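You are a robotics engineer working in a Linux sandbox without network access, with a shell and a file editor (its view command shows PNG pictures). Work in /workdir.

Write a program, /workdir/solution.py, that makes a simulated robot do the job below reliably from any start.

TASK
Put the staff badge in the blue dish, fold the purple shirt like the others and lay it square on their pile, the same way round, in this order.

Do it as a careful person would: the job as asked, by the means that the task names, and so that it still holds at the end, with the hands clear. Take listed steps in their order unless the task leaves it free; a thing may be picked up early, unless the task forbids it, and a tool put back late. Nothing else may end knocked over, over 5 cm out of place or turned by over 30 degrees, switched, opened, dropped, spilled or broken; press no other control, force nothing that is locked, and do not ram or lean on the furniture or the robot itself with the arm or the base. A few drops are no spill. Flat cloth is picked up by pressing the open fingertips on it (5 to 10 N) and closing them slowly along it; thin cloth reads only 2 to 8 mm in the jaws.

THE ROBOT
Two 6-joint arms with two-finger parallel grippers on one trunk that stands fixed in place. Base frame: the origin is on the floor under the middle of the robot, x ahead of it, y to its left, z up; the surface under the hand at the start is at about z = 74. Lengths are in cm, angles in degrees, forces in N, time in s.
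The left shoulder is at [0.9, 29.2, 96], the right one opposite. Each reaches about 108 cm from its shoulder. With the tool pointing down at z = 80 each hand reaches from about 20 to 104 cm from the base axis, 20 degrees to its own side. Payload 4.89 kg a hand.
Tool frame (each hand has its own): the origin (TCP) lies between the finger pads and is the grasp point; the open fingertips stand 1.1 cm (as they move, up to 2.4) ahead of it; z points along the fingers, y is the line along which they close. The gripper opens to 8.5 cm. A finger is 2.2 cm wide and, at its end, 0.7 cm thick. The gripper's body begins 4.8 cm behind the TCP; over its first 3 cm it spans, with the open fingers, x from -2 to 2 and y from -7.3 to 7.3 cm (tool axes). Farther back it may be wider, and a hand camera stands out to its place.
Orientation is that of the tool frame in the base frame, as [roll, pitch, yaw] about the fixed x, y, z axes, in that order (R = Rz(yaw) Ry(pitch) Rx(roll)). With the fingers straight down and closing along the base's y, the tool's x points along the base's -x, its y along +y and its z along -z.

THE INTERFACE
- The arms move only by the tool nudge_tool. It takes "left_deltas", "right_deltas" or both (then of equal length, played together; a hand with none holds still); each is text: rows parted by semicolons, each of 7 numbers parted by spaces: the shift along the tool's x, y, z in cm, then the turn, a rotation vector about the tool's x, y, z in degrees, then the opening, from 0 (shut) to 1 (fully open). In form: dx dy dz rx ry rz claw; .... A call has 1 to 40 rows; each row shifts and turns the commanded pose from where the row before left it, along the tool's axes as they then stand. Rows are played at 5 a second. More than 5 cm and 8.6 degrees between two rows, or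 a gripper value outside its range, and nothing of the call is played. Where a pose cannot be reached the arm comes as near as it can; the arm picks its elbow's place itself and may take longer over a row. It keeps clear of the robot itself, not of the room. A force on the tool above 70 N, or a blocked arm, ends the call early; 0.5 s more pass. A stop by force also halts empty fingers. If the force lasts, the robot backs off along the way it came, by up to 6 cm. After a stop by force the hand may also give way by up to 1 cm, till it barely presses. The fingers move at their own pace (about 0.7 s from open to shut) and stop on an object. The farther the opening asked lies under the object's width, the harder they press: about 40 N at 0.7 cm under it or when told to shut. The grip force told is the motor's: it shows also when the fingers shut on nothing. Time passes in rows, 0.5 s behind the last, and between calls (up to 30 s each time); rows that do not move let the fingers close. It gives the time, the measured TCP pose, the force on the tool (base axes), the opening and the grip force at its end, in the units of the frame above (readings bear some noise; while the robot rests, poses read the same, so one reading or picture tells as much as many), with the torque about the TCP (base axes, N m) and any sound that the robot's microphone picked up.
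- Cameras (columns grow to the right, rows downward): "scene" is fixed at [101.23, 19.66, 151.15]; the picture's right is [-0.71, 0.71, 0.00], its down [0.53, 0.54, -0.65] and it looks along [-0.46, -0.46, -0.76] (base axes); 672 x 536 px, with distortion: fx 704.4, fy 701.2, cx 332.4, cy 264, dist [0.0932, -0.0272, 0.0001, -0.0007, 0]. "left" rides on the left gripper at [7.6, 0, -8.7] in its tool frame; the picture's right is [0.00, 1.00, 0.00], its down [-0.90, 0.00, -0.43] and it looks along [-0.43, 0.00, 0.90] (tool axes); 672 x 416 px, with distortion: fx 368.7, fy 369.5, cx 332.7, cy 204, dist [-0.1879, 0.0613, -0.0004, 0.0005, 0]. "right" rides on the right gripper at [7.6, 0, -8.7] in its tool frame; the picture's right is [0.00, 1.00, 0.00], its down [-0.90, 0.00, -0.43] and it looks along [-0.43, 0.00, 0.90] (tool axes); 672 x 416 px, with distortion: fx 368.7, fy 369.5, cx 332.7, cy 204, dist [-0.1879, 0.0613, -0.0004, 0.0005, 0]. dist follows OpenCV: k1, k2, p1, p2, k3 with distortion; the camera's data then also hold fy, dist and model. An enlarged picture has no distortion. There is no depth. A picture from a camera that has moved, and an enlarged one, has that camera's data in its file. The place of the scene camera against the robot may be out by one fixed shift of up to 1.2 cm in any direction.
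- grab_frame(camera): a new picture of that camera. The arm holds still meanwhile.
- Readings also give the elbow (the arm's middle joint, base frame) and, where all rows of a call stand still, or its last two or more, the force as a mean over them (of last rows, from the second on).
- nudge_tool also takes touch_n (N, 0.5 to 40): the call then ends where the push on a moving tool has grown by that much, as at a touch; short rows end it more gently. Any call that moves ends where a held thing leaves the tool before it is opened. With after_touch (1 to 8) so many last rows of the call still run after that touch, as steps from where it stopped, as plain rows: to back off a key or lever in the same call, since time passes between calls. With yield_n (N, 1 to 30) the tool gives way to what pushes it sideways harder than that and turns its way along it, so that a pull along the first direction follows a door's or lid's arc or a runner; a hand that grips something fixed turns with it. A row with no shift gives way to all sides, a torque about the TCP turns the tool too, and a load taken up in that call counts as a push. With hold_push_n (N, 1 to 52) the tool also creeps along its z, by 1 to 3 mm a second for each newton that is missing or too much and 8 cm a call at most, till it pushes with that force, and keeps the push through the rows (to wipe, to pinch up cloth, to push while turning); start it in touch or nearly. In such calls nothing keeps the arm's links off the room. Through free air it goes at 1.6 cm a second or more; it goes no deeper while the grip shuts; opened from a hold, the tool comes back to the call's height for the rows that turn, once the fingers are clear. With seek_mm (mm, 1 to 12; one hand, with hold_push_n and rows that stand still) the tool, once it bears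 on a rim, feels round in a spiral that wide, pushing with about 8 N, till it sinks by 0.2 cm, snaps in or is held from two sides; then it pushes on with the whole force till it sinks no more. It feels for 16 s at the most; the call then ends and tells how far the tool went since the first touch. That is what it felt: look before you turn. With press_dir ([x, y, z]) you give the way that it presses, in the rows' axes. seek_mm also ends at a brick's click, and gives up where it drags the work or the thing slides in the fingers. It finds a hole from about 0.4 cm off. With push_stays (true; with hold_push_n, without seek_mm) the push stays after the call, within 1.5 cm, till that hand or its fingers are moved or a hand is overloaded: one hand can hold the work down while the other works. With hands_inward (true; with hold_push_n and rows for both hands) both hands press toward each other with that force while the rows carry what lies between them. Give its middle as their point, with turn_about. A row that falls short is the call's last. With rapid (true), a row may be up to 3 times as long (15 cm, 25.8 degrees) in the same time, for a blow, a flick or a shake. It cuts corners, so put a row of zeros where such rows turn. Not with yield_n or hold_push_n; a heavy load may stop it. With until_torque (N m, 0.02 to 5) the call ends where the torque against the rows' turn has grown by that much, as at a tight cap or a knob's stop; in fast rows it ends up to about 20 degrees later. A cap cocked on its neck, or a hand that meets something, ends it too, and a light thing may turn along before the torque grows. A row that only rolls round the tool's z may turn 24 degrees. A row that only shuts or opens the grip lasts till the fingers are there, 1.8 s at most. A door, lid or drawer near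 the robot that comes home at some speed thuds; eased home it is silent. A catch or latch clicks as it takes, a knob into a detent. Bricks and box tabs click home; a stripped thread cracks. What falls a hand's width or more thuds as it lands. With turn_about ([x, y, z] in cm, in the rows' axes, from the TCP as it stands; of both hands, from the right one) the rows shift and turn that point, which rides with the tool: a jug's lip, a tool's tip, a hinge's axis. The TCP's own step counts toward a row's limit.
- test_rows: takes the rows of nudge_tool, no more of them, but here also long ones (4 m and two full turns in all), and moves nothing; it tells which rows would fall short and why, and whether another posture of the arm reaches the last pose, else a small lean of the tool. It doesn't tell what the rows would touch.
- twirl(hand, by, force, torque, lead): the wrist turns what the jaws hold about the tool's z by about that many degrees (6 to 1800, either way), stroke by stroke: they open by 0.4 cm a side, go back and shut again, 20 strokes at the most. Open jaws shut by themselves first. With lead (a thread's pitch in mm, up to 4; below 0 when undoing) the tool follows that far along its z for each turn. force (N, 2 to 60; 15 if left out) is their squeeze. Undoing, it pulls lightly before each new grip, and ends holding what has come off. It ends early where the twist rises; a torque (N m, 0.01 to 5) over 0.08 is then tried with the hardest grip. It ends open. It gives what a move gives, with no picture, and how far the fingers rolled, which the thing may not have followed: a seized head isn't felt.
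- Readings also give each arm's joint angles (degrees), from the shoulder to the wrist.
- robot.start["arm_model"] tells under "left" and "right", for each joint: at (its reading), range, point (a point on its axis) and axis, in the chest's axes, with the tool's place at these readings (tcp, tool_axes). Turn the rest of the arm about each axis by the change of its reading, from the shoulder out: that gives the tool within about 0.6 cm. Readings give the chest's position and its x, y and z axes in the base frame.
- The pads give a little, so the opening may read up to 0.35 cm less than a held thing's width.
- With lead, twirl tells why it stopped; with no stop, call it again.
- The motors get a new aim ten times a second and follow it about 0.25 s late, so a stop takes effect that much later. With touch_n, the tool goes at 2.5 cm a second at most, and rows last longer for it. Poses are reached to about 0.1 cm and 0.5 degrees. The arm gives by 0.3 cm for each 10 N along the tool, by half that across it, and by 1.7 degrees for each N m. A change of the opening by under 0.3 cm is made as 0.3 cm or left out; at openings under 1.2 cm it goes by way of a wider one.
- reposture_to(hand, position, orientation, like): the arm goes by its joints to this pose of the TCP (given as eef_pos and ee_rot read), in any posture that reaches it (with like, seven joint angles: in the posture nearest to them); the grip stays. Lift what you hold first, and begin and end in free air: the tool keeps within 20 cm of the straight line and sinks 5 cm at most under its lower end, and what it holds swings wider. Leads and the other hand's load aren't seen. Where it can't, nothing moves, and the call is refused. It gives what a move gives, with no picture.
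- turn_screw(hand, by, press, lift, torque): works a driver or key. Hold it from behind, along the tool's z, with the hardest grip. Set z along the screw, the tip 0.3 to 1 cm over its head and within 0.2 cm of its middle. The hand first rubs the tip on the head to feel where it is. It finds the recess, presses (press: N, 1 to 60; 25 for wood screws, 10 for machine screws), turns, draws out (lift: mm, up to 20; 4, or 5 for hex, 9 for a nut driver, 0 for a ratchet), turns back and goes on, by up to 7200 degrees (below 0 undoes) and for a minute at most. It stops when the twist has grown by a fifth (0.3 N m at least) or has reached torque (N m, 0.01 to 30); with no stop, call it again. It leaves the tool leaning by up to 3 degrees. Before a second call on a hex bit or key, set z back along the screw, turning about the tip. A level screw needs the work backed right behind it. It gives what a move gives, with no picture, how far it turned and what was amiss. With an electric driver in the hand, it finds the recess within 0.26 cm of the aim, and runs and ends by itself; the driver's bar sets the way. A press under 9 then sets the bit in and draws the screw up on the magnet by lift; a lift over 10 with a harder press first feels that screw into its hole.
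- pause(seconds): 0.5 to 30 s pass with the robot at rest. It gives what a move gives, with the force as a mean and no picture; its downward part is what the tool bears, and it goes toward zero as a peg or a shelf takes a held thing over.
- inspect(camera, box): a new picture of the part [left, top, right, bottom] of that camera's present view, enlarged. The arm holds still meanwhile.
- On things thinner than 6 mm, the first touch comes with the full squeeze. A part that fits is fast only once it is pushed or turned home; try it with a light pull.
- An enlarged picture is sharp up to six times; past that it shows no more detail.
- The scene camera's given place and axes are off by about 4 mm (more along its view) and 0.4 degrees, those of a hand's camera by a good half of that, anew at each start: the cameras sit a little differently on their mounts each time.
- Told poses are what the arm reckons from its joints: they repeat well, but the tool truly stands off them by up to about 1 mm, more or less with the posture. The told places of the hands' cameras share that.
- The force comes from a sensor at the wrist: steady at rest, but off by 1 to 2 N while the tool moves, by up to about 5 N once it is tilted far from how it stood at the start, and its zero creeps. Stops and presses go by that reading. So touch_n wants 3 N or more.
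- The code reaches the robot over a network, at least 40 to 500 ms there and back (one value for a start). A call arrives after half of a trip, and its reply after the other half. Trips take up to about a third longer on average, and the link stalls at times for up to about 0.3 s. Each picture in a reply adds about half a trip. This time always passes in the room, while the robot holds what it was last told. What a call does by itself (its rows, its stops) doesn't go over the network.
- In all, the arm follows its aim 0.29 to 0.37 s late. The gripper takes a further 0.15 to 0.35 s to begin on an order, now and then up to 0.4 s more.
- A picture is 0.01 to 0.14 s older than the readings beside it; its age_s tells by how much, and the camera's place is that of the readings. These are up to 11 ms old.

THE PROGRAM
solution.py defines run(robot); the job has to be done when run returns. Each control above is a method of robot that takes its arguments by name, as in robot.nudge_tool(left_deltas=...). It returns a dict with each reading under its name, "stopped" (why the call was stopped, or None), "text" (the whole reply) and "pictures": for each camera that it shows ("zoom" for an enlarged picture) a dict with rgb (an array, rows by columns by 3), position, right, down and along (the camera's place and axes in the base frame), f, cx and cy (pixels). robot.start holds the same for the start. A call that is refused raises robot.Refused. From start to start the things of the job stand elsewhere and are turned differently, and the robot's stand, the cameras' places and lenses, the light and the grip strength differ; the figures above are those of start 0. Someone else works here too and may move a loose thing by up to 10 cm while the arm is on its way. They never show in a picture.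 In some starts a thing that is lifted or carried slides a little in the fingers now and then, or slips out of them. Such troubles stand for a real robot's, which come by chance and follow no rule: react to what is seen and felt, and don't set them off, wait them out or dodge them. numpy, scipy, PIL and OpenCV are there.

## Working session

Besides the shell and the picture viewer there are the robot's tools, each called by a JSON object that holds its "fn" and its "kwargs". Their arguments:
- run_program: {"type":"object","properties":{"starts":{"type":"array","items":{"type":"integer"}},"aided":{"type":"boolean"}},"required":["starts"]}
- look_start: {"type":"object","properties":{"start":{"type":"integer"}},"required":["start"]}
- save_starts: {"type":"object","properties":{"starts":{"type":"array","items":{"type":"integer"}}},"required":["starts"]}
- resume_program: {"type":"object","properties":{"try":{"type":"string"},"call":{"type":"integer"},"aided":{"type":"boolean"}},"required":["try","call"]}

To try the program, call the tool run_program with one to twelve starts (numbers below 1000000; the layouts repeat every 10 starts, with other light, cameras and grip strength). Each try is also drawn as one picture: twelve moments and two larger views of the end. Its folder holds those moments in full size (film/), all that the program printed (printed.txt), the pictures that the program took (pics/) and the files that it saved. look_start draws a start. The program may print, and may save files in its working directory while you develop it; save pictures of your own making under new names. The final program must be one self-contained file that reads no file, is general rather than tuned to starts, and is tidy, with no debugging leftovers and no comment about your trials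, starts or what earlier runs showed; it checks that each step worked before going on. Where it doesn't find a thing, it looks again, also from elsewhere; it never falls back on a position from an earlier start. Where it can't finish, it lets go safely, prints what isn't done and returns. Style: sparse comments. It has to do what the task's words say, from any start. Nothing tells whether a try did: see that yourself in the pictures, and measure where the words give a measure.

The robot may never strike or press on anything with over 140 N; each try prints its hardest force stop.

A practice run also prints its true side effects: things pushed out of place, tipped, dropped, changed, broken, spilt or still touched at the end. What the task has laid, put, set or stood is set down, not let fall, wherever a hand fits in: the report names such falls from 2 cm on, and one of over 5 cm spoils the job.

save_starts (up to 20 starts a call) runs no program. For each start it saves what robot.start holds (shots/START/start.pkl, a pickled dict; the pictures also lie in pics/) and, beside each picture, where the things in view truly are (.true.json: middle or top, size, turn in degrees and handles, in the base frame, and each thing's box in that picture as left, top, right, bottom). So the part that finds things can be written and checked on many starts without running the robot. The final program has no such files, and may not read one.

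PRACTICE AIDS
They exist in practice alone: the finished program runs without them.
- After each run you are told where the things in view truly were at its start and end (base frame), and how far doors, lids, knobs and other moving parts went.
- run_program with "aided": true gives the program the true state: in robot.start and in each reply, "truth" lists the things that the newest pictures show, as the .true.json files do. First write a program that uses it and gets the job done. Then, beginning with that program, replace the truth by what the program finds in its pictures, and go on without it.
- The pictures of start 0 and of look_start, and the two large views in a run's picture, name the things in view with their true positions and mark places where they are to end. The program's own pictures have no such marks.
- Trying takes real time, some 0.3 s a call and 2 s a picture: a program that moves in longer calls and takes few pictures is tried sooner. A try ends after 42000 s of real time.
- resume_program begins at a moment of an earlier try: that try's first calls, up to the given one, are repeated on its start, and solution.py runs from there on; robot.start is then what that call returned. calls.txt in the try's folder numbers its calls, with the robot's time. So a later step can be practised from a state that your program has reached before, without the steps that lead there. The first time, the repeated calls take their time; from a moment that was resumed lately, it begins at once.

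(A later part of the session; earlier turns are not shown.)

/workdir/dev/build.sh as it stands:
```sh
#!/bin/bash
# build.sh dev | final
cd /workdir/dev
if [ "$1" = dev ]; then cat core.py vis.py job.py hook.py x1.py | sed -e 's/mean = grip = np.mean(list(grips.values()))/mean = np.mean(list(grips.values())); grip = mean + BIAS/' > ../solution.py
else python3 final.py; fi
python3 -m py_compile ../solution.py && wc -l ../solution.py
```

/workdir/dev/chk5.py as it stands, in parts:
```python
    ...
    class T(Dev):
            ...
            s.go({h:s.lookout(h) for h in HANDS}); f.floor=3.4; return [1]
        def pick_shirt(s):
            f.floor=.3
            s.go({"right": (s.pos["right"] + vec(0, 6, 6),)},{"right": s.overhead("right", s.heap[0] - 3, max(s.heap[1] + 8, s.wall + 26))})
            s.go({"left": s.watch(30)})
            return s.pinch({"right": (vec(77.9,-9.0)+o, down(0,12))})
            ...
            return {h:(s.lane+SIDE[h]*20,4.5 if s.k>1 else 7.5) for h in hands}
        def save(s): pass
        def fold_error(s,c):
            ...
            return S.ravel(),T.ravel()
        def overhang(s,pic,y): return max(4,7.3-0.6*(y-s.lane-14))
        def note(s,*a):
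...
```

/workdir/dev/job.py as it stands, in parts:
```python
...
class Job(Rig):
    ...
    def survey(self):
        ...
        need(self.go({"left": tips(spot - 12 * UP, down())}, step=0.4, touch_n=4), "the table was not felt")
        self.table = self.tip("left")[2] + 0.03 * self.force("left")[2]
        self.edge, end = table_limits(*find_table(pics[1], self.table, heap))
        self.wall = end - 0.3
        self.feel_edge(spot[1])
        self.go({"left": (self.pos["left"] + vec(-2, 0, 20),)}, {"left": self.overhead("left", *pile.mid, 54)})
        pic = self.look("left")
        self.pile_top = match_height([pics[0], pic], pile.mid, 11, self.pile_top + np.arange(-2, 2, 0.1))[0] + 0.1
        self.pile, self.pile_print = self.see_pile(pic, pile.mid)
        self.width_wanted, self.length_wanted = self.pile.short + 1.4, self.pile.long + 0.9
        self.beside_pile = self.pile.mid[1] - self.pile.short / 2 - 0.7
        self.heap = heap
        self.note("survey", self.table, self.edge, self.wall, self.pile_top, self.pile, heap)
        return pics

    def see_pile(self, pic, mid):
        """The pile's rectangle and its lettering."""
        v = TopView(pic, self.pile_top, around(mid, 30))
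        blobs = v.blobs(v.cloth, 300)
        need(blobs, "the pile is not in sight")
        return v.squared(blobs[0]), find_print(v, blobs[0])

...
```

```bash
cd /workdir/dev; cat core.py; cat h2.py h3.py h4.py; cat final.py; cat hook.py | head -80; cat x1.py
```

```text
import contextlib
import itertools
import math
from collections import namedtuple

import cv2
import numpy as np
from scipy import ndimage
from scipy.spatial.transform import Rotation

HANDS = ("left", "right")
SIDE = {"left": 1, "right": -1}
AHEAD, LEFT, UP = np.eye(3)
JAW = 8.5
CAM_AT = np.array([7.6, 0, -8.7])
CAM_AXES = np.array([[0, 1, 0], [-0.903, 0, -0.43], [-0.43, 0, 0.903]]).T


class Trouble(Exception):
    """A step did not work."""


def vec(*a):
    return np.array(a, float)


def unit(v):
    return np.asarray(v, float) / (np.linalg.norm(v) + 1e-12)


def along(heading):
    return vec(math.cos(math.radians(heading)), math.sin(math.radians(heading)), 0)


def offsets(points, origin, heading):
    """How far level points lie from an origin, along a heading and to its left."""
    return np.array([along(heading)[:2], along(heading + 90)[:2]]) @ (points - origin[:2]).T


def turn(axis, degrees):
    return Rotation.from_rotvec(unit(axis) * degrees, degrees=True).as_matrix()


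def down(yaw=0.0, lean=0.0, toward=0.0):
    """Fingers down, turned by yaw about the vertical, their tips leaned toward a heading."""
    return turn(along(toward - 90), lean) @ turn(UP, yaw) @ np.diag([-1.0, 1.0, -1.0])


def facing(heading, lean, roll=0.0):
    """Fingers leaned toward a heading; at roll 0 the jaws are level and the camera is underneath."""
    return down(heading + roll, lean, heading)


def aim(eye, target, fingers=AHEAD):
    """The pose that has the hand camera look from eye at target, the fingers on the given side of the picture."""
    a = unit(target - eye)
    d = unit(fingers - a * (a @ fingers))
    r = Rotation.from_matrix(np.column_stack([np.cross(d, a), d, a]) @ CAM_AXES.T).as_matrix()
    return eye - r @ CAM_AT, r


def gaze(r, target, distance, rise=0.2):
    """The pose of orientation r that shows target above the fingers."""
    return target - r @ (distance * unit(CAM_AXES @ (0, -rise, 1)) + CAM_AT), r


def reach(opening):
    """How far the fingertips stand ahead of the TCP."""
    return 2.4 - 5.7 * (1 - math.sqrt(1 - (max(0, opening / 2 - 0.62) / 5.7) ** 2))


def tips(point, r, opening=0.0):
    """The pose that has the middle of the fingertips at a point."""
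    return point - r[:, 2] * reach(opening), r, opening


def lag(z, sag=3.0):
    """How much nearer a slack cloth's end is when it is held at a height than when it lies."""
    return math.sqrt(z * z + 2 * sag * z) - sag * math.acosh(1 + z / sag)


def posture(hand, p, r):
    """An arm's joint angles, its spare reach, and how far right its elbow or wrist gets."""
    mirror = vec(1, -SIDE[hand], 1)
    base = vec(6, -42, 96)
    z, x = r[:, 2] * mirror, r[:, 0] * mirror
    w = p * mirror - 24.2 * z - base
    radius = math.sqrt(max(w[0] ** 2 + w[1] ** 2 - 13.4 ** 2, 1e-6))
    q1 = math.degrees(math.atan2(w[1], w[0]) - math.atan2(13.4, radius))
    out, across = along(q1), along(q1 + 90)
    u = unit(np.cross(z, across))
    a, b = radius - 10 * u @ out, w[2] - 10 * u[2]
    span = math.hypot(a, b)
    q3 = math.acos(np.clip((span ** 2 - 42.5 ** 2 - 39.2 ** 2) / (2 * 42.5 * 39.2), -1, 1))
    q2 = math.atan2(a, b) - math.atan2(39.2 * math.sin(q3), 42.5 + 39.2 * math.cos(q3))
    rest = [q2, q3, q2 + q3 - math.atan2(-u[2], u @ out), math.acos(np.clip(z @ across, -1, 1)),
            math.atan2(np.cross(-u, x) @ z, -u @ x)]
    right = min((base[1] + k * out[1]) * mirror[1] for k in (a, 42.5 * math.sin(q2)))
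    return vec(q1, *np.degrees(rest)), 81.7 - span if radius > 6 else -99, right


def margin(hand, pose, wall):
    """Roughly how many cm a pose is clear of the arm's limits and of the wall."""
    q, spare, right = posture(hand, *pose[:2])
    return min(spare - 0.3, right - wall - 8, (159 - q[2]) / 3, (268 - q[3]) / 3, (q[3] + 60) / 3,
               (72 - abs(q[4] - 90)) / 3, (174 - abs(q[5])) / 3)


def turning(hand, start, end):
    """The turn between two poses as a function of progress, rolling the way the wrist allows."""
    (p, r), (q, s) = start[:2], end[:2]
    z = r.T @ s[:, 2]
    swing = unit(np.cross(UP, z)) * math.acos(np.clip(z[2], -1, 1))
    roll = Rotation.from_matrix(Rotation.from_rotvec(-swing).as_matrix() @ r.T @ s).as_rotvec(degrees=True)[2]

    def at(f):
        return r @ Rotation.from_rotvec(swing * f).as_matrix() @ turn(UP, roll * f)

    if abs(roll) > 15:
        wrist = [posture(hand, p + f * (q - p), at(f))[0][5] for f in np.linspace(0, 1, 7)]
        if np.abs(np.diff(wrist)).max() > 200:
            roll -= math.copysign(360, roll)
    return at, math.hypot(math.degrees(np.linalg.norm(swing)), roll)


class Rig:
    """The robot, moved by legs: dicts of hand -> (position, orientation, opening), None where unchanged."""

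    def __init__(self, robot):
        self.robot = robot
        self.take(robot.start)
        self.asked = {h: min(JAW, self.width(h)) if self.width(h) > 1.5 else 0.0 for h in HANDS}

    def take(self, reply):
        self.last = reply
        self.pos = {h: vec(*reply[h + "_eef_pos"]) for h in HANDS}
        self.rot = {h: Rotation.from_euler("xyz", reply[h + "_ee_rot"], degrees=True).as_matrix() for h in HANDS}

    def width(self, hand):
        return self.last[hand + "_grip_width"]

    def force(self, hand):
        return vec(*self.last[hand + "_wrist_force"])

    def tip(self, hand):
        return self.pos[hand] + self.rot[hand][:, 2] * reach(self.width(hand))

    def plan(self, legs, step, spin):
        state = {h: (self.pos[h], self.rot[h], self.asked[h]) for h in HANDS}
        path = {h: [] for h in HANDS if any(h in leg for leg in legs)}
        for leg in legs:
            count, moves = leg.get("rows", 1), {}
            for h in path:
                goal = tuple(old if new is None else new for old, new in zip(state[h], (*leg.get(h, ()), *[None] * 3)))
                at, angle = turning(h, state[h], goal)
                far = np.linalg.norm(goal[0] - state[h][0])
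                count = max(count, math.ceil(far / leg.get("step", step) - 1e-6), math.ceil(angle / spin - 1e-6))
                moves[h], state[h] = (state[h], goal, at), goal
            for h, ((p, _, c), (q, _, d), at) in moves.items():
                path[h] += [(p + f * (q - p), at(f), c + f * (d - c)) for f in np.arange(1, count + 1) / count]
        return path

    def rows(self, hand, poses):
        p, r, rows = self.pos[hand], self.rot[hand], []
        for q, s, opening in poses:
            row = (*r.T @ (q - p), *Rotation.from_matrix(r.T @ s).as_rotvec(degrees=True), np.clip(opening / JAW, 0, 1))
            rows.append(" ".join("%.3f" % v for v in row))
            p, r = q, s
        return "; ".join(rows)

    def go(self, *legs, step=4.5, spin=8.0, most=22, **options):
        """Plays the legs, in calls of at most so many rows; gives the reason if the robot stopped early."""
        path = self.plan(legs, step, spin)
        count = max(map(len, path.values()))
        size = math.ceil(count / math.ceil(count / (36 if options else most)))
        for i in range(0, count, size):
            # The arm may have fallen short in the call before.
            lead = self.plan([{h: poses[i] for h, poses in path.items()}], 4.9, 8.4)
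            part = {h: lead[h] + poses[i + 1:i + size] for h, poses in path.items()}
            self.take(self.robot.nudge_tool(**{h + "_deltas": self.rows(h, v) for h, v in part.items()}, **options))
            self.asked.update({h: poses[-1][2] for h, poses in part.items()})
            if self.last["stopped"]:
                return self.last["stopped"]

    def look(self, camera):
        pic = dict(self.robot.grab_frame(camera=camera)["pictures"][camera], on_hand=camera != "scene")
        return {**pic, **{k: vec(*pic[k]) for k in ("position", "right", "down", "along")}}
import sys,glob,re
from cam import *
from mont import mont
G={}; exec(open('/workdir/solution.py').read(),G)
OFF={0:(0,0),1:(0,0),5:(0,0),2:(5,-5),7:(5,-5),3:(5,-15),4:(0,-10),6:(0,-10),8:(0,-10),9:(0,-10)}
ims=[]
a=np.radians(1.0); A=np.array([[np.cos(a),np.sin(a)],[-np.sin(a),np.cos(a)]])
def outline(f,z,c):
    p=load(f); p['on_hand']=True
    v=G['TopView'](p,z,G['around'](c,26),8)
    b=v.blobs(v.opened(v.cloth,0.25),150)[0]
    s,t=A@(v.points(b)-c).T
    far=[s[abs(t-u)<.5].max(initial=-99) for u in (-11,0,11)]
    near=[s[abs(t-u)<.5].min(initial=99) for u in (-11,0,11)]
    rt=[t[abs(s-u)<.5].min(initial=99) for u in (-14,0,12)]
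    lf=[t[abs(s-u)<.5].max(initial=-99) for u in (-14,0,12)]
    return (s.min(),s.max(),t.min(),t.max()),near,far,rt,lf,(v,b)
F=lambda x:' '.join('%5.1f'%k for k in x)
for n in sys.argv[2].split(','):
    d='../runs/%s_start%s'%(sys.argv[1],n); n=int(n); o=np.array(OFF[n%10]); c=np.array([79.7,28.9])+o
    fs=sorted(glob.glob(d+'/pics/*_left.png'))
    i0=[f for f in fs if int(f.split('/')[-1][:3])<20][-1]
    P=outline(i0,77.3,c); S=outline(fs[-1],79.6,c)
    print(n,'pile',F(P[0]),'| shirt',F(S[0]),'L %.1f W %.1f'%(S[0][1]-S[0][0],S[0][3]-S[0][2]),'| near',F(S[1]),'| far',F(S[2]),'| r',F(S[3]),'| l',F(S[4]))
    if len(sys.argv)>3 and str(n) in sys.argv[3].split(','):
        for f,z in ((i0,77.3),(fs[-1],79.6)):
            im=ortho(load(f),z,c[0]-25,c[0]+25,c[1]-25,c[1]+25,12,False)[:,:,::-1].copy()
            for grow,col in ((0,(0,255,0)),(2.5,(0,0,255))):
                q=np.array([[sx*(18.6+grow),sy*(14.3+grow)] for sx,sy in ((1,1),(1,-1),(-1,-1),(-1,1))])@A
                cv2.polylines(im,[np.int32(np.c_[(25-q[:,1])*12,(25-q[:,0])*12])],True,col,1)
            cv2.putText(im,"%d"%n,(10,30),0,1,(0,255,255),2); ims.append(im)
if ims: mont(ims,'../tmp/m.png',2,600)
import sys,glob
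from cam import *
from mont import mont
OFF={0:(0,0),1:(0,0),5:(0,0),2:(5,-5),7:(5,-5),3:(5,-15),4:(0,-10),6:(0,-10),8:(0,-10),9:(0,-10)}
ims=[]; a=np.radians(1.0); A=np.array([[np.cos(a),np.sin(a)],[-np.sin(a),np.cos(a)]])
for n in sys.argv[2].split(','):
    d='../runs/%s_start%s'%(sys.argv[1],n); n=int(n); c=np.array([79.7,28.9])+OFF[n%10]
    f=sorted(glob.glob(d+'/pics/*_left.png'))[-1]
    im=ortho(load(f),79.6,c[0]-22.5,c[0]+22.5,c[1]-22.5,c[1]+22.5,10,False)[:,:,::-1].copy()
    for grow,col in ((0,(0,255,0)),(2.5,(0,0,255)),(-2.5,(0,255,255))):
        q=np.array([[sx*(18.6+grow),sy*(14.3+grow)] for sx,sy in ((1,1),(1,-1),(-1,-1),(-1,1))])@A
        cv2.polylines(im,[np.int32(np.c_[(22.5-q[:,1])*10,(22.5-q[:,0])*10])],True,col,1)
    cv2.putText(im,"%d"%n,(2,250),0,.7,(0,0,0),2); ims.append(im)
mont(ims,'../tmp/m.png',4,450)
import sys,glob,re
from cam import *
from mont import mont
G={}; exec(open('/workdir/solution.py').read(),G); 
for k in 'TopView around along vec within'.split(): globals()[k]=G[k]
OFF={0:(0,0),1:(0,0),5:(0,0),2:(5,-5),7:(5,-5),3:(5,-15),4:(0,-10),6:(0,-10),8:(0,-10),9:(0,-10)}
NECK={160:16.3,161:16.3,162:18,163:18,164:18.3,165:17.9,166:18.2,167:18.2,168:16.9,169:18.5,172:17.4,175:16.6,180:17.5,181:16.7,182:17.5,183:19.5,184:17.5,185:16.2,186:16.6,187:17.3,188:16.0,189:17.0,193:16.3,196:18.3}
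MID={160:-2.2,161:-1.7,162:-1.3,163:-1.4,164:-.4,165:-.9,166:-.1,167:.1,168:-1.7,169:-.5,172:-.9,175:-1.7,180:-.9,181:-2,182:-.8,183:-.1,184:-1.1,185:-2.3,186:-1.8,187:-1.1,188:-1.6,189:-1.3,193:-2.4,196:-1.2}
def L(f):
    p=load(f); p['on_hand']=True; return p
F=lambda x:' '.join('%5.1f'%k for k in x)
rows=[]
for n in NECK:
    d='../runs/%s_start%s'%('028' if n<180 else '029',n); o=np.array(OFF[n%10]); c=np.array([79.7,28.9])+o
    ls=sorted(glob.glob(d+'/pics/*_left.png')); rs=sorted(glob.glob(d+'/pics/*_right.png'))
    early=[f for f in ls if int(f.split('/')[-1][:3])<20]
    p0,p1=L(early[-2]),L(early[-1])
    top=G['match_height']([p0,p1],c,11,np.arange(75,79.5,.1))[0]+.1
    v=TopView(p1,top,around(c,26)); pile=v.squared(v.blobs(v.cloth,300)[0])
    edge=59.95+o[0]; beside=pile.mid[1]-pile.short/2-.7
    mid=vec(edge+18,beside-12.5,74)-11.9*along(120)
    v=TopView(L(rs[-1]),75.2,((edge-1,edge+48),(beside-58,beside-1.2)),8)
    P=v.points(v.blobs(v.opened(v.cloth,.5),150)[0])-mid[:2]; s,t=P@along(120)[:2],P@along(210)[:2]
    rim=lambda at: np.median([t[abs(s-at-d)<.3].min(initial=99) for d in (-1,-.5,0,.5,1)])
    fold=np.median([s[abs(t-rim(-6)-d)<.4].min(initial=99) for d in range(3,9)])
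    a,b=fold+2.4,fold+27.7
    cross=[s[abs(t-rim(-6)-d)<.4].min(initial=99)-fold for d in (2,4,8,14,20)]
    sh=s[abs(t-rim(b)-2)<.5].max()-fold
    far=[s[abs(t-rim(b)-d)<.5].max()-fold for d in (4,6,8)]
    length=np.clip(sh+.6,pile.long-2,pile.long+2); k=2.5 if n<180 else 1.9
    xr=pile.mid[0]-c[0]+k-length/2
    v2=TopView(L(ls[-1]),top+2,around(pile.mid,26)); bl=v2.blobs(v2.opened(v2.cloth,.5),150)[0]; B=v2.box(bl)
    print(n,'top %.1f pile %.1f L %.1f yaw %.1f'%(top,pile.mid[0]-c[0],pile.long,pile.yaw),'| sh %.1f'%sh,F(far),'| cross',F(cross),'| rims',F([rim(a),rim(a+12)-rim(a),rim(b)-rim(a)]),'| xr %.1f neck %.1f n-x %.1f m-x %.1f'%(xr,NECK[n],NECK[n]-xr,MID[n]-xr),'box yaw %.1f'%B.yaw,within(B,pile,2.8))
    rows.append([n,pile.mid[0]-c[0],pile.long,pile.yaw,sh,*far,*cross,rim(a+12)-rim(a),rim(b)-rim(a),xr,NECK[n],MID[n]])
np.save('../tmp/h4.npy',rows)
import re
DOC = '''"""Puts the staff badge in the blue dish, then folds the purple shirt and lays it on the pile.

The shirt is hung from its cuffs, retaken by its hem and laid chest down with the hem folded up to the shoulders.
It is then draped twice from a long side, which folds both sides under, the second time onto the pile.
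"""
'''
s = "".join(open(f).read() for f in ("core.py", "vis.py", "job.py"))
s = s.replace("    def note(self, *what):\n        pass\n\n", "")
s = re.sub(r"(?m)^ *self\.note\(.*\)\n", "", s)
assert "note" not in s
open("../solution.py", "w").write(DOC + s)


import os, re, time, pickle
T0 = time.time()
np.set_printoptions(precision=1, suppress=True, linewidth=200)
def fmt(v):
    if isinstance(v, (float, np.floating)): return "%.1f" % v
    if isinstance(v, dict): return "{" + ", ".join("%s:%s" % (k, fmt(x)) for k, x in v.items()) + "}"
    if isinstance(v, (list, tuple, np.ndarray)): return "(" + " ".join(fmt(x) for x in v) + ")"
    return str(v)
NUM = re.findall(r"start(\d+)", os.getcwd())
NUM = int(NUM[-1]) if NUM else -1
KEEP = ("table", "edge", "wall", "pile_top", "pile", "heap", "dish", "lane", "half", "fold", "width_wanted", "length_wanted", "beside_pile", "pile_print", "crease")
def skeleton(hand, p, r):
    m = vec(1, -SIDE[hand], 1); base = vec(6, -42, 96)
    q = np.radians(posture(hand, p, r)[0])
    out, across = along(math.degrees(q[0])), along(math.degrees(q[0]) + 90)
    z = r[:, 2] * m; w2 = p * m - 24.2 * z
    el = base + 42.5 * (math.sin(q[1]) * out + math.cos(q[1]) * UP)
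    w1 = w2 - 10 * unit(np.cross(z, across)) - 13.4 * across
    w1b = w1 + 13.4 * across
    segs = [("upper", base + 13.8 * across, el + 13.8 * across, 5.5), ("elbow", el - 4 * across, el + 16 * across, 6), ("fore", el, w1, 4.2),
            ("w1", w1 - 2 * across, w1b, 4.5), ("w2", w1b + 0.3 * (w1b - w2), w2, 4.5), ("w3", w2 - 3 * z, p * m - 10 * z, 4.5)]
    segs = [(n, a * m, b * m, k) for n, a, b, k in segs]
    return segs + [("jaw", p + r @ (0, -5, -6), p + r @ (0, 5, -6), 2.5), ("fing", p + r @ (0, 0, -6), p + r @ (0, 0, 2), 2), ("cam", p + r @ (4, 0, -10), p + r @ (10, 0, -10), 2.8)]
def gap(L, R):
    t = np.linspace(0, 1, 9)[:, None]
    A, B = skeleton("left", *L[:2]), skeleton("right", *R[:2])
    return min((np.linalg.norm((a + t * (b - a))[:, None] - (c + t * (d - c))[None], axis=2).min() - k - l, n, m) for n, a, b, k in A for m, c, d, l in B)
class Dev(Job):
    calls = 0
    check = False
    def note(self, *what):
        s = " | ".join("%s %s w%.2f F%s" % (h[0], fmt(self.tip(h)), self.width(h), fmt(self.force(h))) for h in HANDS)
        print("#%d t%.0f r%.0f" % (self.calls, self.last["t"], time.time() - T0), " ".join(fmt(w) for w in what), "||", s, flush=True)
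        if what[0] in self.snap:
            self.look("scene"); self.shirt()
    snap = ()
    def shirt(self):
        for t in self.truth:
            if t["name"] == "purple work shirt":
                print("    true own", fmt(t["own_corners"]), "neck", fmt(t["neck"]), "top", t["top_z"], flush=True)
                return t
    def look(self, camera):
        self.calls += 1
        r = self.robot.grab_frame(camera=camera)
        self.truth = r.get("truth", [])
        pic = dict(r["pictures"][camera], on_hand=camera != "scene")
        return {**pic, **{k: vec(*pic[k]) for k in ("position", "right", "down", "along")}}
    slow = 0
    def take(self, reply):
        now = time.time()
        if hasattr(self, "t_last"):
            self.calls += 1
            if now - self.t_last > 330: print("    SLOW #%d %.0f s" % (self.calls, now - self.t_last))
        self.t_last = now
        Job.take(self, reply)
    def go(self, *legs, step=4.5, spin=8.0, **options):
        path = self.plan(legs, step, spin)
        for h, poses in path.items():
            m = [margin(h, p, getattr(self, "wall", -58.5)) for p in poses]
            if min(m) < -0.7:
                i = int(np.argmin(m)); q, sp, rt = posture(h, *poses[i][:2])
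                print("    WARN #%d" % self.calls, h, "row %d/%d m %.1f" % (i, len(m), m[i]), fmt(poses[i][0]), fmt(q), "spare %.1f right %.1f" % (sp, rt))
        if self.check:
            n = max(map(len, path.values()))
            g = [gap(*(path[h][i] if h in path else (self.pos[h], self.rot[h]) for h in HANDS)) for i in range(n)]
            i = min(range(n), key=lambda k: g[k][0])
            if g[i][0] < 3: print("    WARN #%d near row %d/%d" % (self.calls, i, n), fmt(g[i]))
        out = Job.go(self, *legs, step=step, spin=spin, **options)
        if out and "as was asked" not in out: print("    STOP #%d" % self.calls, out[:110])
        elif not out:
            for h, poses in path.items():
                if np.linalg.norm(poses[-1][0] - self.pos[h]) > 0.9: print("    SHORT #%d" % self.calls, h, fmt(poses[-1][0]), fmt(self.pos[h]))
        return out
    def save(self):
        pickle.dump({k: (tuple(getattr(self, k)) if k in ("pile", "dish") else getattr(self, k)) for k in KEEP if hasattr(self, k)}, open("/workdir/tmp/state_%d.pkl" % NUM, "wb"))
    def load(self):
        for k, v in pickle.load(open("/workdir/tmp/state_%d.pkl" % NUM, "rb")).items():
            setattr(self, k, Box(*v) if k in ("pile", "dish") else v)


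BIAS = 0
THIN = dict(left=0.52, right=0.52)
def run(robot):
    globals().update(VARIANT.get(NUM, {}))
    print("variant", VARIANT.get(NUM))
    j = Dev(robot)
    j.snap = ("corner",)
    try:
        j.stow_badge(); j.fold_shirt(); j.save()
        try: j.stack_shirt()
        except Trouble as t: print("CHECK", t)
        j.shirt()
    except Trouble as t:
        print("TROUBLE", t); j.look("scene"); j.shirt()
    j.note("end")

VARIANT = {n: {} for n in (141, 145, 146, 147, 148, 149, 151, 153)} | {140: dict(BIAS=2.5), 143: dict(BIAS=2.5), 142: dict(BIAS=-2.5), 144: dict(BIAS=-2.5)}
```

```bash
cd /workdir/dev; 
sed -i 's/^        def save(s): pass$/        def save(s): pass\n        def see_pile(s,pic,mid): return s.pile,None/' chk5.py
sed -i 's/^        def overhang(s,pic,y): return max(4,7.3-0.6\*(y-s.lane-14))$/&/' chk6.py
python3 - <<'E'
s=open('chk6.py').read()
if 'see_pile' not in s:
    s=s.replace("        def pick_shirt(s):","        def see_pile(s,pic,mid): return s.pile,None\n        def pick_shirt(s):")
open('chk6.py','w').write(s)
E
./build.sh dev; python3 chk5.py; ./build.sh final; python3 chk6.py; python3 h4.py; python3 h2.py 028 160,161,162,163,164,165,166,167,168,169,172,175;  python3 h2.py 029 180,181,182,183,184,185,186,187,188,189,193,196
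```

```text
1313 ../solution.py
141 276

145 275

146 273
    WARN #33 right row 20/21 m -0.7 (70.1 -59.3 135.4) (-29.7 -0.3 86.5 140.8 82.1 -5.6) spare 22.2 right -61.2
    WARN #36 right row 8/23 m -0.9 (77.1 -58.5 111.9) (-25.0 16.0 103.5 174.4 85.9 -2.9) spare 31.0 right -61.4
    WARN #39 right row 13/14 m -0.8 (43.1 -39.8 92.2) (-11.1 -3.9 161.4 202.2 99.8 -98.2) spare 68.1 right -44.3
    WARN #48 right row 11/12 m -0.8 (43.1 -39.8 92.2) (-11.1 -3.9 161.4 202.2 99.8 -98.2) spare 68.1 right -44.3
    WARN #58 right row 5/6 m -1.5 (51.0 -44.4 81.8) (-37.5 50.7 156.8 256.0 60.1 -113.8) spare 64.9 right -62.0
147 276

148 275
    WARN #33 right row 20/21 m -0.7 (70.1 -59.3 135.4) (-29.7 -0.3 86.5 140.8 82.1 -5.6) spare 22.2 right -61.2
    WARN #36 right row 8/23 m -0.9 (77.1 -58.5 111.9) (-25.0 16.0 103.5 174.4 85.9 -2.9) spare 31.0 right -61.4
    WARN #39 right row 13/14 m -0.8 (43.1 -39.8 92.2) (-11.1 -3.9 161.4 202.2 99.8 -98.2) spare 68.1 right -44.3
    WARN #48 right row 11/12 m -0.8 (43.1 -39.8 92.2) (-11.1 -3.9 161.4 202.2 99.8 -98.2) spare 68.1 right -44.3
    WARN #58 right row 5/6 m -1.5 (51.0 -44.4 81.8) (-37.5 50.7 156.8 256.0 60.1 -113.8) spare 64.9 right -62.0
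149 277

151 276

153 275

140 275

143 276

142 272

144 274

1165 ../solution.py
err 0.0
err 0.0
err 0.0
err 0.0
Done.
0 252.40000000000015
err 0.0
err 0.0
err 0.0
err 0.0
Not done: laying it on the pile (it does not lie square on the pile).
3 258.7000000000002
160 top 77.2 pile -0.9 L 34.9 yaw 1.6 | sh 34.1  34.9  36.3  36.1 | cross  -0.5  -0.3   0.3   1.0   1.4 | rims   0.7  -1.9  -2.4 | xr -15.7 neck 16.3 n-x 32.0 m-x 13.5 box yaw 0.0 True
161 top 77.0 pile -0.4 L 34.9 yaw 1.5 | sh 33.9  34.8  36.0  35.2 | cross  -0.3  -0.2   0.3   1.1   1.3 | rims   0.4  -1.5  -1.9 | xr -15.1 neck 16.3 n-x 31.4 m-x 13.4 box yaw 2.3 True
162 top 77.5 pile -0.3 L 35.2 yaw 1.5 | sh 36.7  38.1  38.7  38.3 | cross   0.4  -0.4   0.2   1.3   2.1 | rims   0.9  -1.7  -2.0 | xr -16.4 neck 18.0 n-x 34.4 m-x 15.1 box yaw 0.5 True
163 top 77.4 pile -0.7 L 35.2 yaw 1.4 | sh 35.4  35.8  36.1  35.7 | cross   0.0  -0.2   0.3   1.2   1.9 | rims   1.3  -2.2  -2.6 | xr -16.2 neck 18.0 n-x 34.2 m-x 14.8 box yaw 1.9 True
164 top 77.5 pile -0.5 L 35.1 yaw 1.5 | sh 34.9  35.7  37.2  37.8 | cross  -0.5  -0.3   0.4   1.1   1.7 | rims   0.1  -1.6  -2.0 | xr -15.7 neck 18.3 n-x 34.0 m-x 15.3 box yaw 0.0 True
165 top 77.5 pile -0.5 L 35.2 yaw 1.1 | sh 35.8  37.0  37.8  37.1 | cross  -0.5  -0.4   0.4   1.3   1.8 | rims   1.5  -1.5  -1.4 | xr -16.2 neck 17.9 n-x 34.1 m-x 15.3 box yaw 0.0 True
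166 top 77.4 pile -0.5 L 34.8 yaw 1.5 | sh 34.3  35.1  37.0  36.7 | cross  -0.2  -0.1   0.3   1.2   1.5 | rims  -0.4  -0.9  -0.8 | xr -15.5 neck 18.2 n-x 33.7 m-x 15.4 box yaw -0.6 False
167 top 77.2 pile -0.4 L 35.1 yaw 1.2 | sh 33.7  34.2  34.9  36.4 | cross  -0.2  -0.1   0.3   0.9   1.0 | rims  -1.3  -0.5  -0.2 | xr -15.1 neck 18.2 n-x 33.3 m-x 15.2 box yaw -1.1 False
168 top 77.4 pile -0.5 L 35.2 yaw 1.2 | sh 34.5  34.5  34.3  34.1 | cross   0.4  -0.4   0.5   1.4   2.0 | rims   1.1  -2.3  -3.0 | xr -15.6 neck 16.9 n-x 32.5 m-x 13.9 box yaw 0.0 True
169 top 77.7 pile -0.5 L 35.0 yaw 1.7 | sh 34.2  35.3  36.6  36.2 | cross  -0.1  -0.2   0.3   1.4   1.8 | rims  -0.7  -1.7  -1.6 | xr -15.3 neck 18.5 n-x 33.8 m-x 14.8 box yaw 0.0 True
172 top 77.1 pile -0.5 L 35.2 yaw 1.4 | sh 35.0  35.6  37.0  37.3 | cross  -0.1  -0.1   0.3   1.0   1.5 | rims   0.4  -1.5  -1.9 | xr -15.8 neck 17.4 n-x 33.2 m-x 14.9 box yaw 0.0 True
175 top 77.4 pile -0.8 L 34.9 yaw 0.8 | sh 34.3  34.7  36.3  35.6 | cross  -0.3  -0.2   0.3   1.4   1.7 | rims   1.3  -1.4  -1.9 | xr -15.8 neck 16.6 n-x 32.4 m-x 14.1 box yaw -1.1 True
180 top 77.5 pile -0.3 L 35.2 yaw 1.6 | sh 34.6  35.3  37.0  36.4 | cross  -0.4  -0.1   0.2   0.9   1.0 | rims  -0.3  -1.0  -0.9 | xr -16.0 neck 17.5 n-x 33.5 m-x 15.1 box yaw 0.0 True
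181 top 77.2 pile -0.8 L 35.2 yaw 1.8 | sh 35.7  36.4  38.0  37.3 | cross   0.2  -0.2   0.3   1.3   1.7 | rims   1.4  -1.7  -1.9 | xr -17.0 neck 16.7 n-x 33.7 m-x 15.0 box yaw 0.5 True
182 top 77.1 pile -1.0 L 35.2 yaw 1.4 | sh 34.0  34.7  35.7  37.3 | cross  -0.4  -0.3   0.3   1.1   1.4 | rims  -1.1  -0.9  -0.4 | xr -16.4 neck 17.5 n-x 33.9 m-x 15.6 box yaw -2.1 False
183 top 77.0 pile -0.1 L 35.4 yaw 1.4 | sh 34.9  35.8  36.4  37.6 | cross   1.6  -0.4   0.5   1.3   1.7 | rims   1.2  -2.9  -3.2 | xr -16.0 neck 19.5 n-x 35.5 m-x 15.9 box yaw 0.0 False
184 top 77.3 pile -0.6 L 35.3 yaw 1.7 | sh 34.2  34.9  35.7  37.4 | cross  -0.4  -0.2   0.4   1.2   1.8 | rims   0.3  -1.7  -2.6 | xr -16.1 neck 17.5 n-x 33.6 m-x 15.0 box yaw 1.1 True
185 top 77.5 pile -1.1 L 35.0 yaw 0.9 | sh 33.9  34.8  36.4  36.5 | cross  -0.3  -0.2   0.4   1.2   1.5 | rims   0.4  -1.3  -1.5 | xr -16.4 neck 16.2 n-x 32.6 m-x 14.1 box yaw 0.0 True
186 top 77.1 pile -1.0 L 34.7 yaw 1.1 | sh 34.2  35.0  35.9  37.5 | cross  -0.0  -0.3   0.5   1.4   1.7 | rims   0.8  -1.8  -2.5 | xr -16.5 neck 16.6 n-x 33.1 m-x 14.7 box yaw 1.7 True
187 top 77.5 pile -0.5 L 35.2 yaw 1.3 | sh 34.3  35.2  36.2  37.8 | cross   1.8  -0.4   0.3   1.4   2.0 | rims  -0.5  -2.4  -2.6 | xr -16.0 neck 17.3 n-x 33.3 m-x 14.9 box yaw -1.5 True
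188 top 76.8 pile -0.8 L 35.3 yaw 1.5 | sh 34.4  34.9  35.6  36.8 | cross   0.6  -0.2   0.3   0.8   1.0 | rims   0.2  -1.5  -1.5 | xr -16.4 neck 16.0 n-x 32.4 m-x 14.8 box yaw 2.8 True
189 top 77.1 pile -0.6 L 35.3 yaw 1.5 | sh 33.9  34.6  35.4  36.7 | cross  -0.1  -0.1   0.2   1.1   1.6 | rims   0.5  -2.0  -2.4 | xr -15.9 neck 17.0 n-x 32.9 m-x 14.6 box yaw 1.6 True
193 top 77.6 pile -0.8 L 35.1 yaw 1.7 | sh 34.3  35.0  35.8  37.5 | cross   0.3  -0.1   0.1   0.7   0.8 | rims   0.8  -1.9  -2.4 | xr -16.3 neck 16.3 n-x 32.6 m-x 13.9 box yaw 1.1 True
196 top 77.5 pile -0.4 L 34.9 yaw 2.0 | sh 34.1  35.1  36.0  37.1 | cross   0.3  -0.2   0.2   0.9   1.2 | rims  -0.5  -2.1  -2.6 | xr -15.9 neck 18.3 n-x 34.2 m-x 14.7 box yaw 1.0 True
160 pile -18.4  16.6 -14.1  14.2 | shirt -19.7  17.0 -13.4  14.2 L 36.7 W 27.6 | near -17.7 -18.1 -19.7 | far  14.1  14.8  14.8 | r -12.8 -13.0 -13.0 | l  13.8  14.0  13.4
161 pile -17.9  17.1 -14.6  13.8 | shirt -18.1  18.1 -13.8  14.2 L 36.2 W 28.0 | near -17.2 -17.6 -18.1 | far  16.4  15.5  15.2 | r -13.8 -13.6 -13.7 | l  12.8  13.9  14.2
162 pile -17.9  17.5 -14.5  14.2 | shirt -18.1  18.8 -13.8  14.7 L 37.0 W 28.5 | near -17.8 -17.7 -18.1 | far  17.6  17.4  17.2 | r -13.5 -13.4 -13.7 | l  14.0  14.5  14.6
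163 pile -18.3  16.9 -14.5  14.0 | shirt -18.6  18.4 -14.3  14.4 L 36.9 W 28.7 | near -18.1 -18.3 -18.6 | far  16.6  16.6  16.1 | r -14.3 -13.9 -14.0 | l  12.6  14.1  14.4
164 pile -18.0  17.4 -14.6  14.0 | shirt -17.8  19.6 -14.1  13.3 L 37.5 W 27.4 | near -17.4 -17.8 -17.3 | far  16.8  17.4  17.8 | r -13.8 -14.0 -13.8 | l  12.5  13.1  13.2
165 pile -18.2  17.4 -14.6  14.3 | shirt -18.2  19.2 -13.8  15.1 L 37.5 W 29.0 | near -18.1 -18.0 -17.6 | far  17.3  17.1  16.9 | r -13.4 -13.3 -13.7 | l  14.8  15.0  14.9
166 pile -18.0  17.0 -14.6  13.8 | shirt -17.8  20.0 -14.2  13.0 L 37.8 W 27.3 | near -17.3 -17.8 -17.2 | far  16.8  17.3  17.6 | r -13.4 -13.6 -14.2 | l  12.3  12.8  12.8
167 pile -18.0  17.0 -14.5  14.1 | shirt -17.8  19.8 -14.0  14.1 L 37.6 W 28.1 | near -17.3 -17.8 -17.2 | far  16.1  17.3  18.1 | r -13.0 -13.0 -13.8 | l  12.8  14.0  13.7
168 pile -18.2  17.1 -14.5  14.2 | shirt -18.7  17.9 -13.7  14.1 L 36.6 W 27.8 | near -17.7 -18.1 -18.7 | far  15.1  16.3  15.6 | r -13.3 -13.1 -13.6 | l  12.9  13.8  13.4
169 pile -18.0  17.5 -14.5  14.7 | shirt -17.8  19.5 -13.7  14.7 L 37.3 W 28.4 | near -17.3 -17.8 -17.3 | far  17.2  17.9  17.1 | r -13.0 -13.4 -13.7 | l  13.1  14.6  14.4
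172 pile -18.1  17.0 -14.6  14.1 | shirt -18.1  18.6 -13.9  14.3 L 36.7 W 28.3 | near -17.6 -17.9 -18.1 | far  15.8  16.3  16.7 | r -13.1 -13.3 -13.7 | l  13.5  14.3  14.0
175 pile -18.3  16.6 -14.6  13.7 | shirt -18.5  17.8 -14.3  13.8 L 36.3 W 28.2 | near -18.3 -18.0 -18.1 | far  14.8  15.4  15.6 | r -13.3 -13.6 -14.3 | l  13.4  13.8  12.8
180 pile -18.0  17.5 -14.6  14.1 | shirt -17.8  18.7 -14.5  14.2 L 36.5 W 28.7 | near -17.5 -17.8 -17.3 | far  16.9  16.6  16.5 | r -13.9 -14.0 -14.5 | l  13.6  14.1  13.5
181 pile -18.4  16.8 -14.2  14.4 | shirt -19.2  17.1 -13.8  14.6 L 36.3 W 28.5 | near -18.3 -18.7 -19.2 | far  14.8  15.3  16.2 | r -13.5 -13.5 -13.8 | l  14.0  14.6  14.3
182 pile -18.6  16.6 -14.4  14.1 | shirt -18.4  19.0 -14.7  14.3 L 37.4 W 29.0 | near -18.0 -18.4 -17.9 | far  14.6  16.0  17.3 | r -13.4 -13.9 -14.6 | l  13.1  14.3  13.7
183 pile -17.9  17.5 -14.7  13.8 | shirt -17.8  20.5 -14.8  14.1 L 38.3 W 28.9 | near -17.4 -17.8 -17.3 | far  17.8  18.9  17.8 | r -14.4 -14.1 -14.7 | l  13.1  13.8  13.7
184 pile -18.2  17.1 -14.3  14.3 | shirt -18.2  18.5 -14.0  14.2 L 36.7 W 28.2 | near -17.7 -18.0 -18.2 | far  15.2  16.6  16.4 | r -13.8 -13.6 -14.0 | l  12.9  14.1  13.7
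185 pile -18.6  16.5 -14.2  14.2 | shirt -19.3  17.1 -13.6  14.6 L 36.5 W 28.2 | near -19.3 -18.8 -18.9 | far  14.1  14.6  15.3 | r -13.0 -13.1 -13.5 | l  14.4  14.6  13.8
186 pile -18.4  16.4 -14.4  13.9 | shirt -19.1  17.3 -14.3  13.4 L 36.3 W 27.7 | near -18.3 -18.5 -19.1 | far  14.8  15.0  15.0 | r -13.6 -14.1 -14.3 | l  12.9  13.4  12.8
187 pile -18.1  17.3 -14.3  14.4 | shirt -17.9  19.3 -14.2  15.0 L 37.2 W 29.2 | near -17.5 -17.9 -17.4 | far  15.3  16.6  17.3 | r -13.0 -13.3 -14.2 | l  14.5  14.9  14.3
188 pile -18.4  16.6 -14.0  14.5 | shirt -18.8  17.5 -13.3  14.4 L 36.3 W 27.7 | near -17.8 -18.1 -18.7 | far  15.1  15.0  15.2 | r -12.8 -12.9 -13.1 | l  13.4  14.2  13.7
189 pile -18.2  17.1 -14.5  14.2 | shirt -18.2  18.0 -14.0  13.5 L 36.2 W 27.5 | near -17.6 -18.0 -18.2 | far  15.4  16.1  16.7 | r -13.8 -13.6 -14.0 | l  13.0  13.5  13.3
193 pile -18.3  17.1 -14.3  14.4 | shirt -20.0  17.8 -14.0  14.8 L 37.7 W 28.8 | near -17.7 -19.0 -19.9 | far  15.2  15.4  15.7 | r -14.0 -13.6 -14.0 | l  13.9  14.7  14.7
196 pile -17.9  17.4 -14.5  14.2 | shirt -18.4  19.1 -14.6  14.0 L 37.5 W 28.6 | near -17.8 -17.6 -17.3 | far  16.4  17.9  16.7 | r -14.1 -13.9 -14.5 | l  12.5  14.0  13.8
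```

```bash
cd /workdir/dev; ./build.sh final; awk 'length>120{print FILENAME": "FNR": "length}' ../solution.py; python3 -m pyflakes ../solution.py 2>/dev/null; grep -n "#" ../solution.py; grep -n "open(\|print(\|pickle\|truth" ../solution.py; cp ../solution.py solution_v030.py; cp job.py job_v030.py; diff solution_v029.py solution_v030.py
```

```text
1165 ../solution.py
182:            # The arm may have fallen short in the call before.
475:COLLAR_OUT = 10.6  # how far the collar hangs over the table's edge for the cross fold
476:HANG_AXIS = vec(66, -7)  # where the shirt is held up in the air
477:SLANT = 120  # the heading of the first side fold, which both arms can reach
478:GRIP_DEPTH, GRIP_SPAN = 4.2, 25.3  # the two pinches on that fold
479:CORNER_DEPTH = 6.0  # the pinch on the cross fold's corner
480:ALL_LAYERS = 0.58  # the jaws read at least this with every layer of the crease between them
523:    lane = None  # the y along which the shirt is spread
957:        # The shoulder slopes up behind the hem; it is hooked where enough of it still hangs over.
966:        # The corner is often pleated; the inner finger goes past the pleat.
1058:        # Where the crease bulges out, its inner layers lie farther in.
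1092:        # The flap lands a little toward the collar, which keeps it off the pile's front edge.
384:def find_print(v, blob):
573:        return v.squared(blobs[0]), find_print(v, blobs[0])
1015:        letters = find_print(v, blobs[0]) if blobs else None
1125:            letters = find_print(v, blob)
1161:            print("Not done: %s (%s)." % ("; ".join(list(steps)[i:]), trouble))
1165:    print("Done.")
39a40,44
> def offsets(points, origin, heading):
>     """How far level points lie from an origin, along a heading and to its left."""
>     return np.array([along(heading)[:2], along(heading + 90)[:2]]) @ (points - origin[:2]).T
> 
> 
285,286c290
<             axes = np.array([along(yaw)[:2], along(yaw + 90)[:2]])
<             s, t = axes @ (points - mid).T
---
>             s, t = offsets(points, mid, yaw)
290c294,295
<             mid, yaw = mid + vec((s.min() + s.max()) / 2, offset) @ axes, yaw + math.degrees(slope)
---
>             mid = mid + ((s.min() + s.max()) / 2 * along(yaw) + offset * along(yaw + 90))[:2]
>             yaw += math.degrees(slope)
557,560c562
<         v = TopView(pic, self.pile_top, around(pile.mid, 26))
<         blobs = v.blobs(v.cloth, 300)
<         need(blobs, "the pile is not in sight")
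<         self.pile, self.pile_print = v.squared(blobs[0]), find_print(v, blobs[0])
---
>         self.pile, self.pile_print = self.see_pile(pic, pile.mid)
565a568,574
>     def see_pile(self, pic, mid):
>         """The pile's rectangle and its lettering."""
>         v = TopView(pic, self.pile_top, around(mid, 30))
>         blobs = v.blobs(v.cloth, 300)
>         need(blobs, "the pile is not in sight")
>         return v.squared(blobs[0]), find_print(v, blobs[0])
> 
929,930c938
<         points = v.points(blob) - origin[:2]
<         return points @ along(heading)[:2], points @ along(heading + 90)[:2]
---
>         return offsets(v.points(blob), origin, heading)
1010,1011c1018
<         axes = np.array([along(SLANT)[:2], along(SLANT + 90)[:2]])
<         at, ends = axes @ (letters - crease[:2]).T
---
>         at, ends = offsets(letters, crease, SLANT)
1013c1020
<                       for s, t in (axes @ (v.points(mask) - crease[:2]).T for mask in (blobs[0], v.seen)))
---
>                       for s, t in (offsets(v.points(mask), crease, SLANT) for mask in (blobs[0], v.seen)))
1029a1037,1044
>     def follow_pile(self):
>         """Looks at the pile again, which may have been moved meanwhile."""
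>         self.go({"left": (self.pos["left"] + vec(0, 0, 16),), "right": (self.pos["right"] + vec(5, -3, 16),)},
>                 {"left": self.overhead("left", *self.pile.mid, 54)})
>         pile, letters = self.see_pile(self.look("left"), self.pile.mid)
>         if abs(pile.long - self.pile.long) + abs(pile.short - self.pile.short) < 1.5:
>             self.pile, self.pile_print = pile, letters
> 
1033,1034c1048
<         self.go({"left": (self.pos["left"] + vec(0, 0, 16),), "right": (self.pos["right"] + vec(5, -3, 16),)},
<                 {"left": self.overhead("left", self.edge, self.beside_pile + 22, 42),
---
>         self.go({"left": self.overhead("left", self.edge, self.beside_pile + 22, 42),
1070c1084
<         end = vec(*pile.mid, self.pile_top) + (span / 2 + 1.9 - length / 2) * ahead - (width / 2 - held) * inward
---
>         end = vec(*pile.mid, self.pile_top) + (span / 2 + 1.6 - length / 2) * ahead - (width / 2 - held) * inward
1079c1093
<         path = [(end + u * inward + z * UP + 1.9 * min(1, (z - 2) / 22) * ahead,
---
>         path = [(end + u * inward + z * UP + 2.1 * min(1, (z - 2) / 22) * ahead,
1108c1122,1123
<         need(within(v.box(blob), self.pile, 2.8), "it does not lie square on the pile")
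---
>         s, t = np.abs(offsets(v.points(blob), self.pile.mid, self.pile.yaw)).max(1)
>         need(max(s - self.pile.long / 2, t - self.pile.short / 2) < 2.5, "it does not lie square on the pile")
1122a1138
>         self.follow_pile()
```

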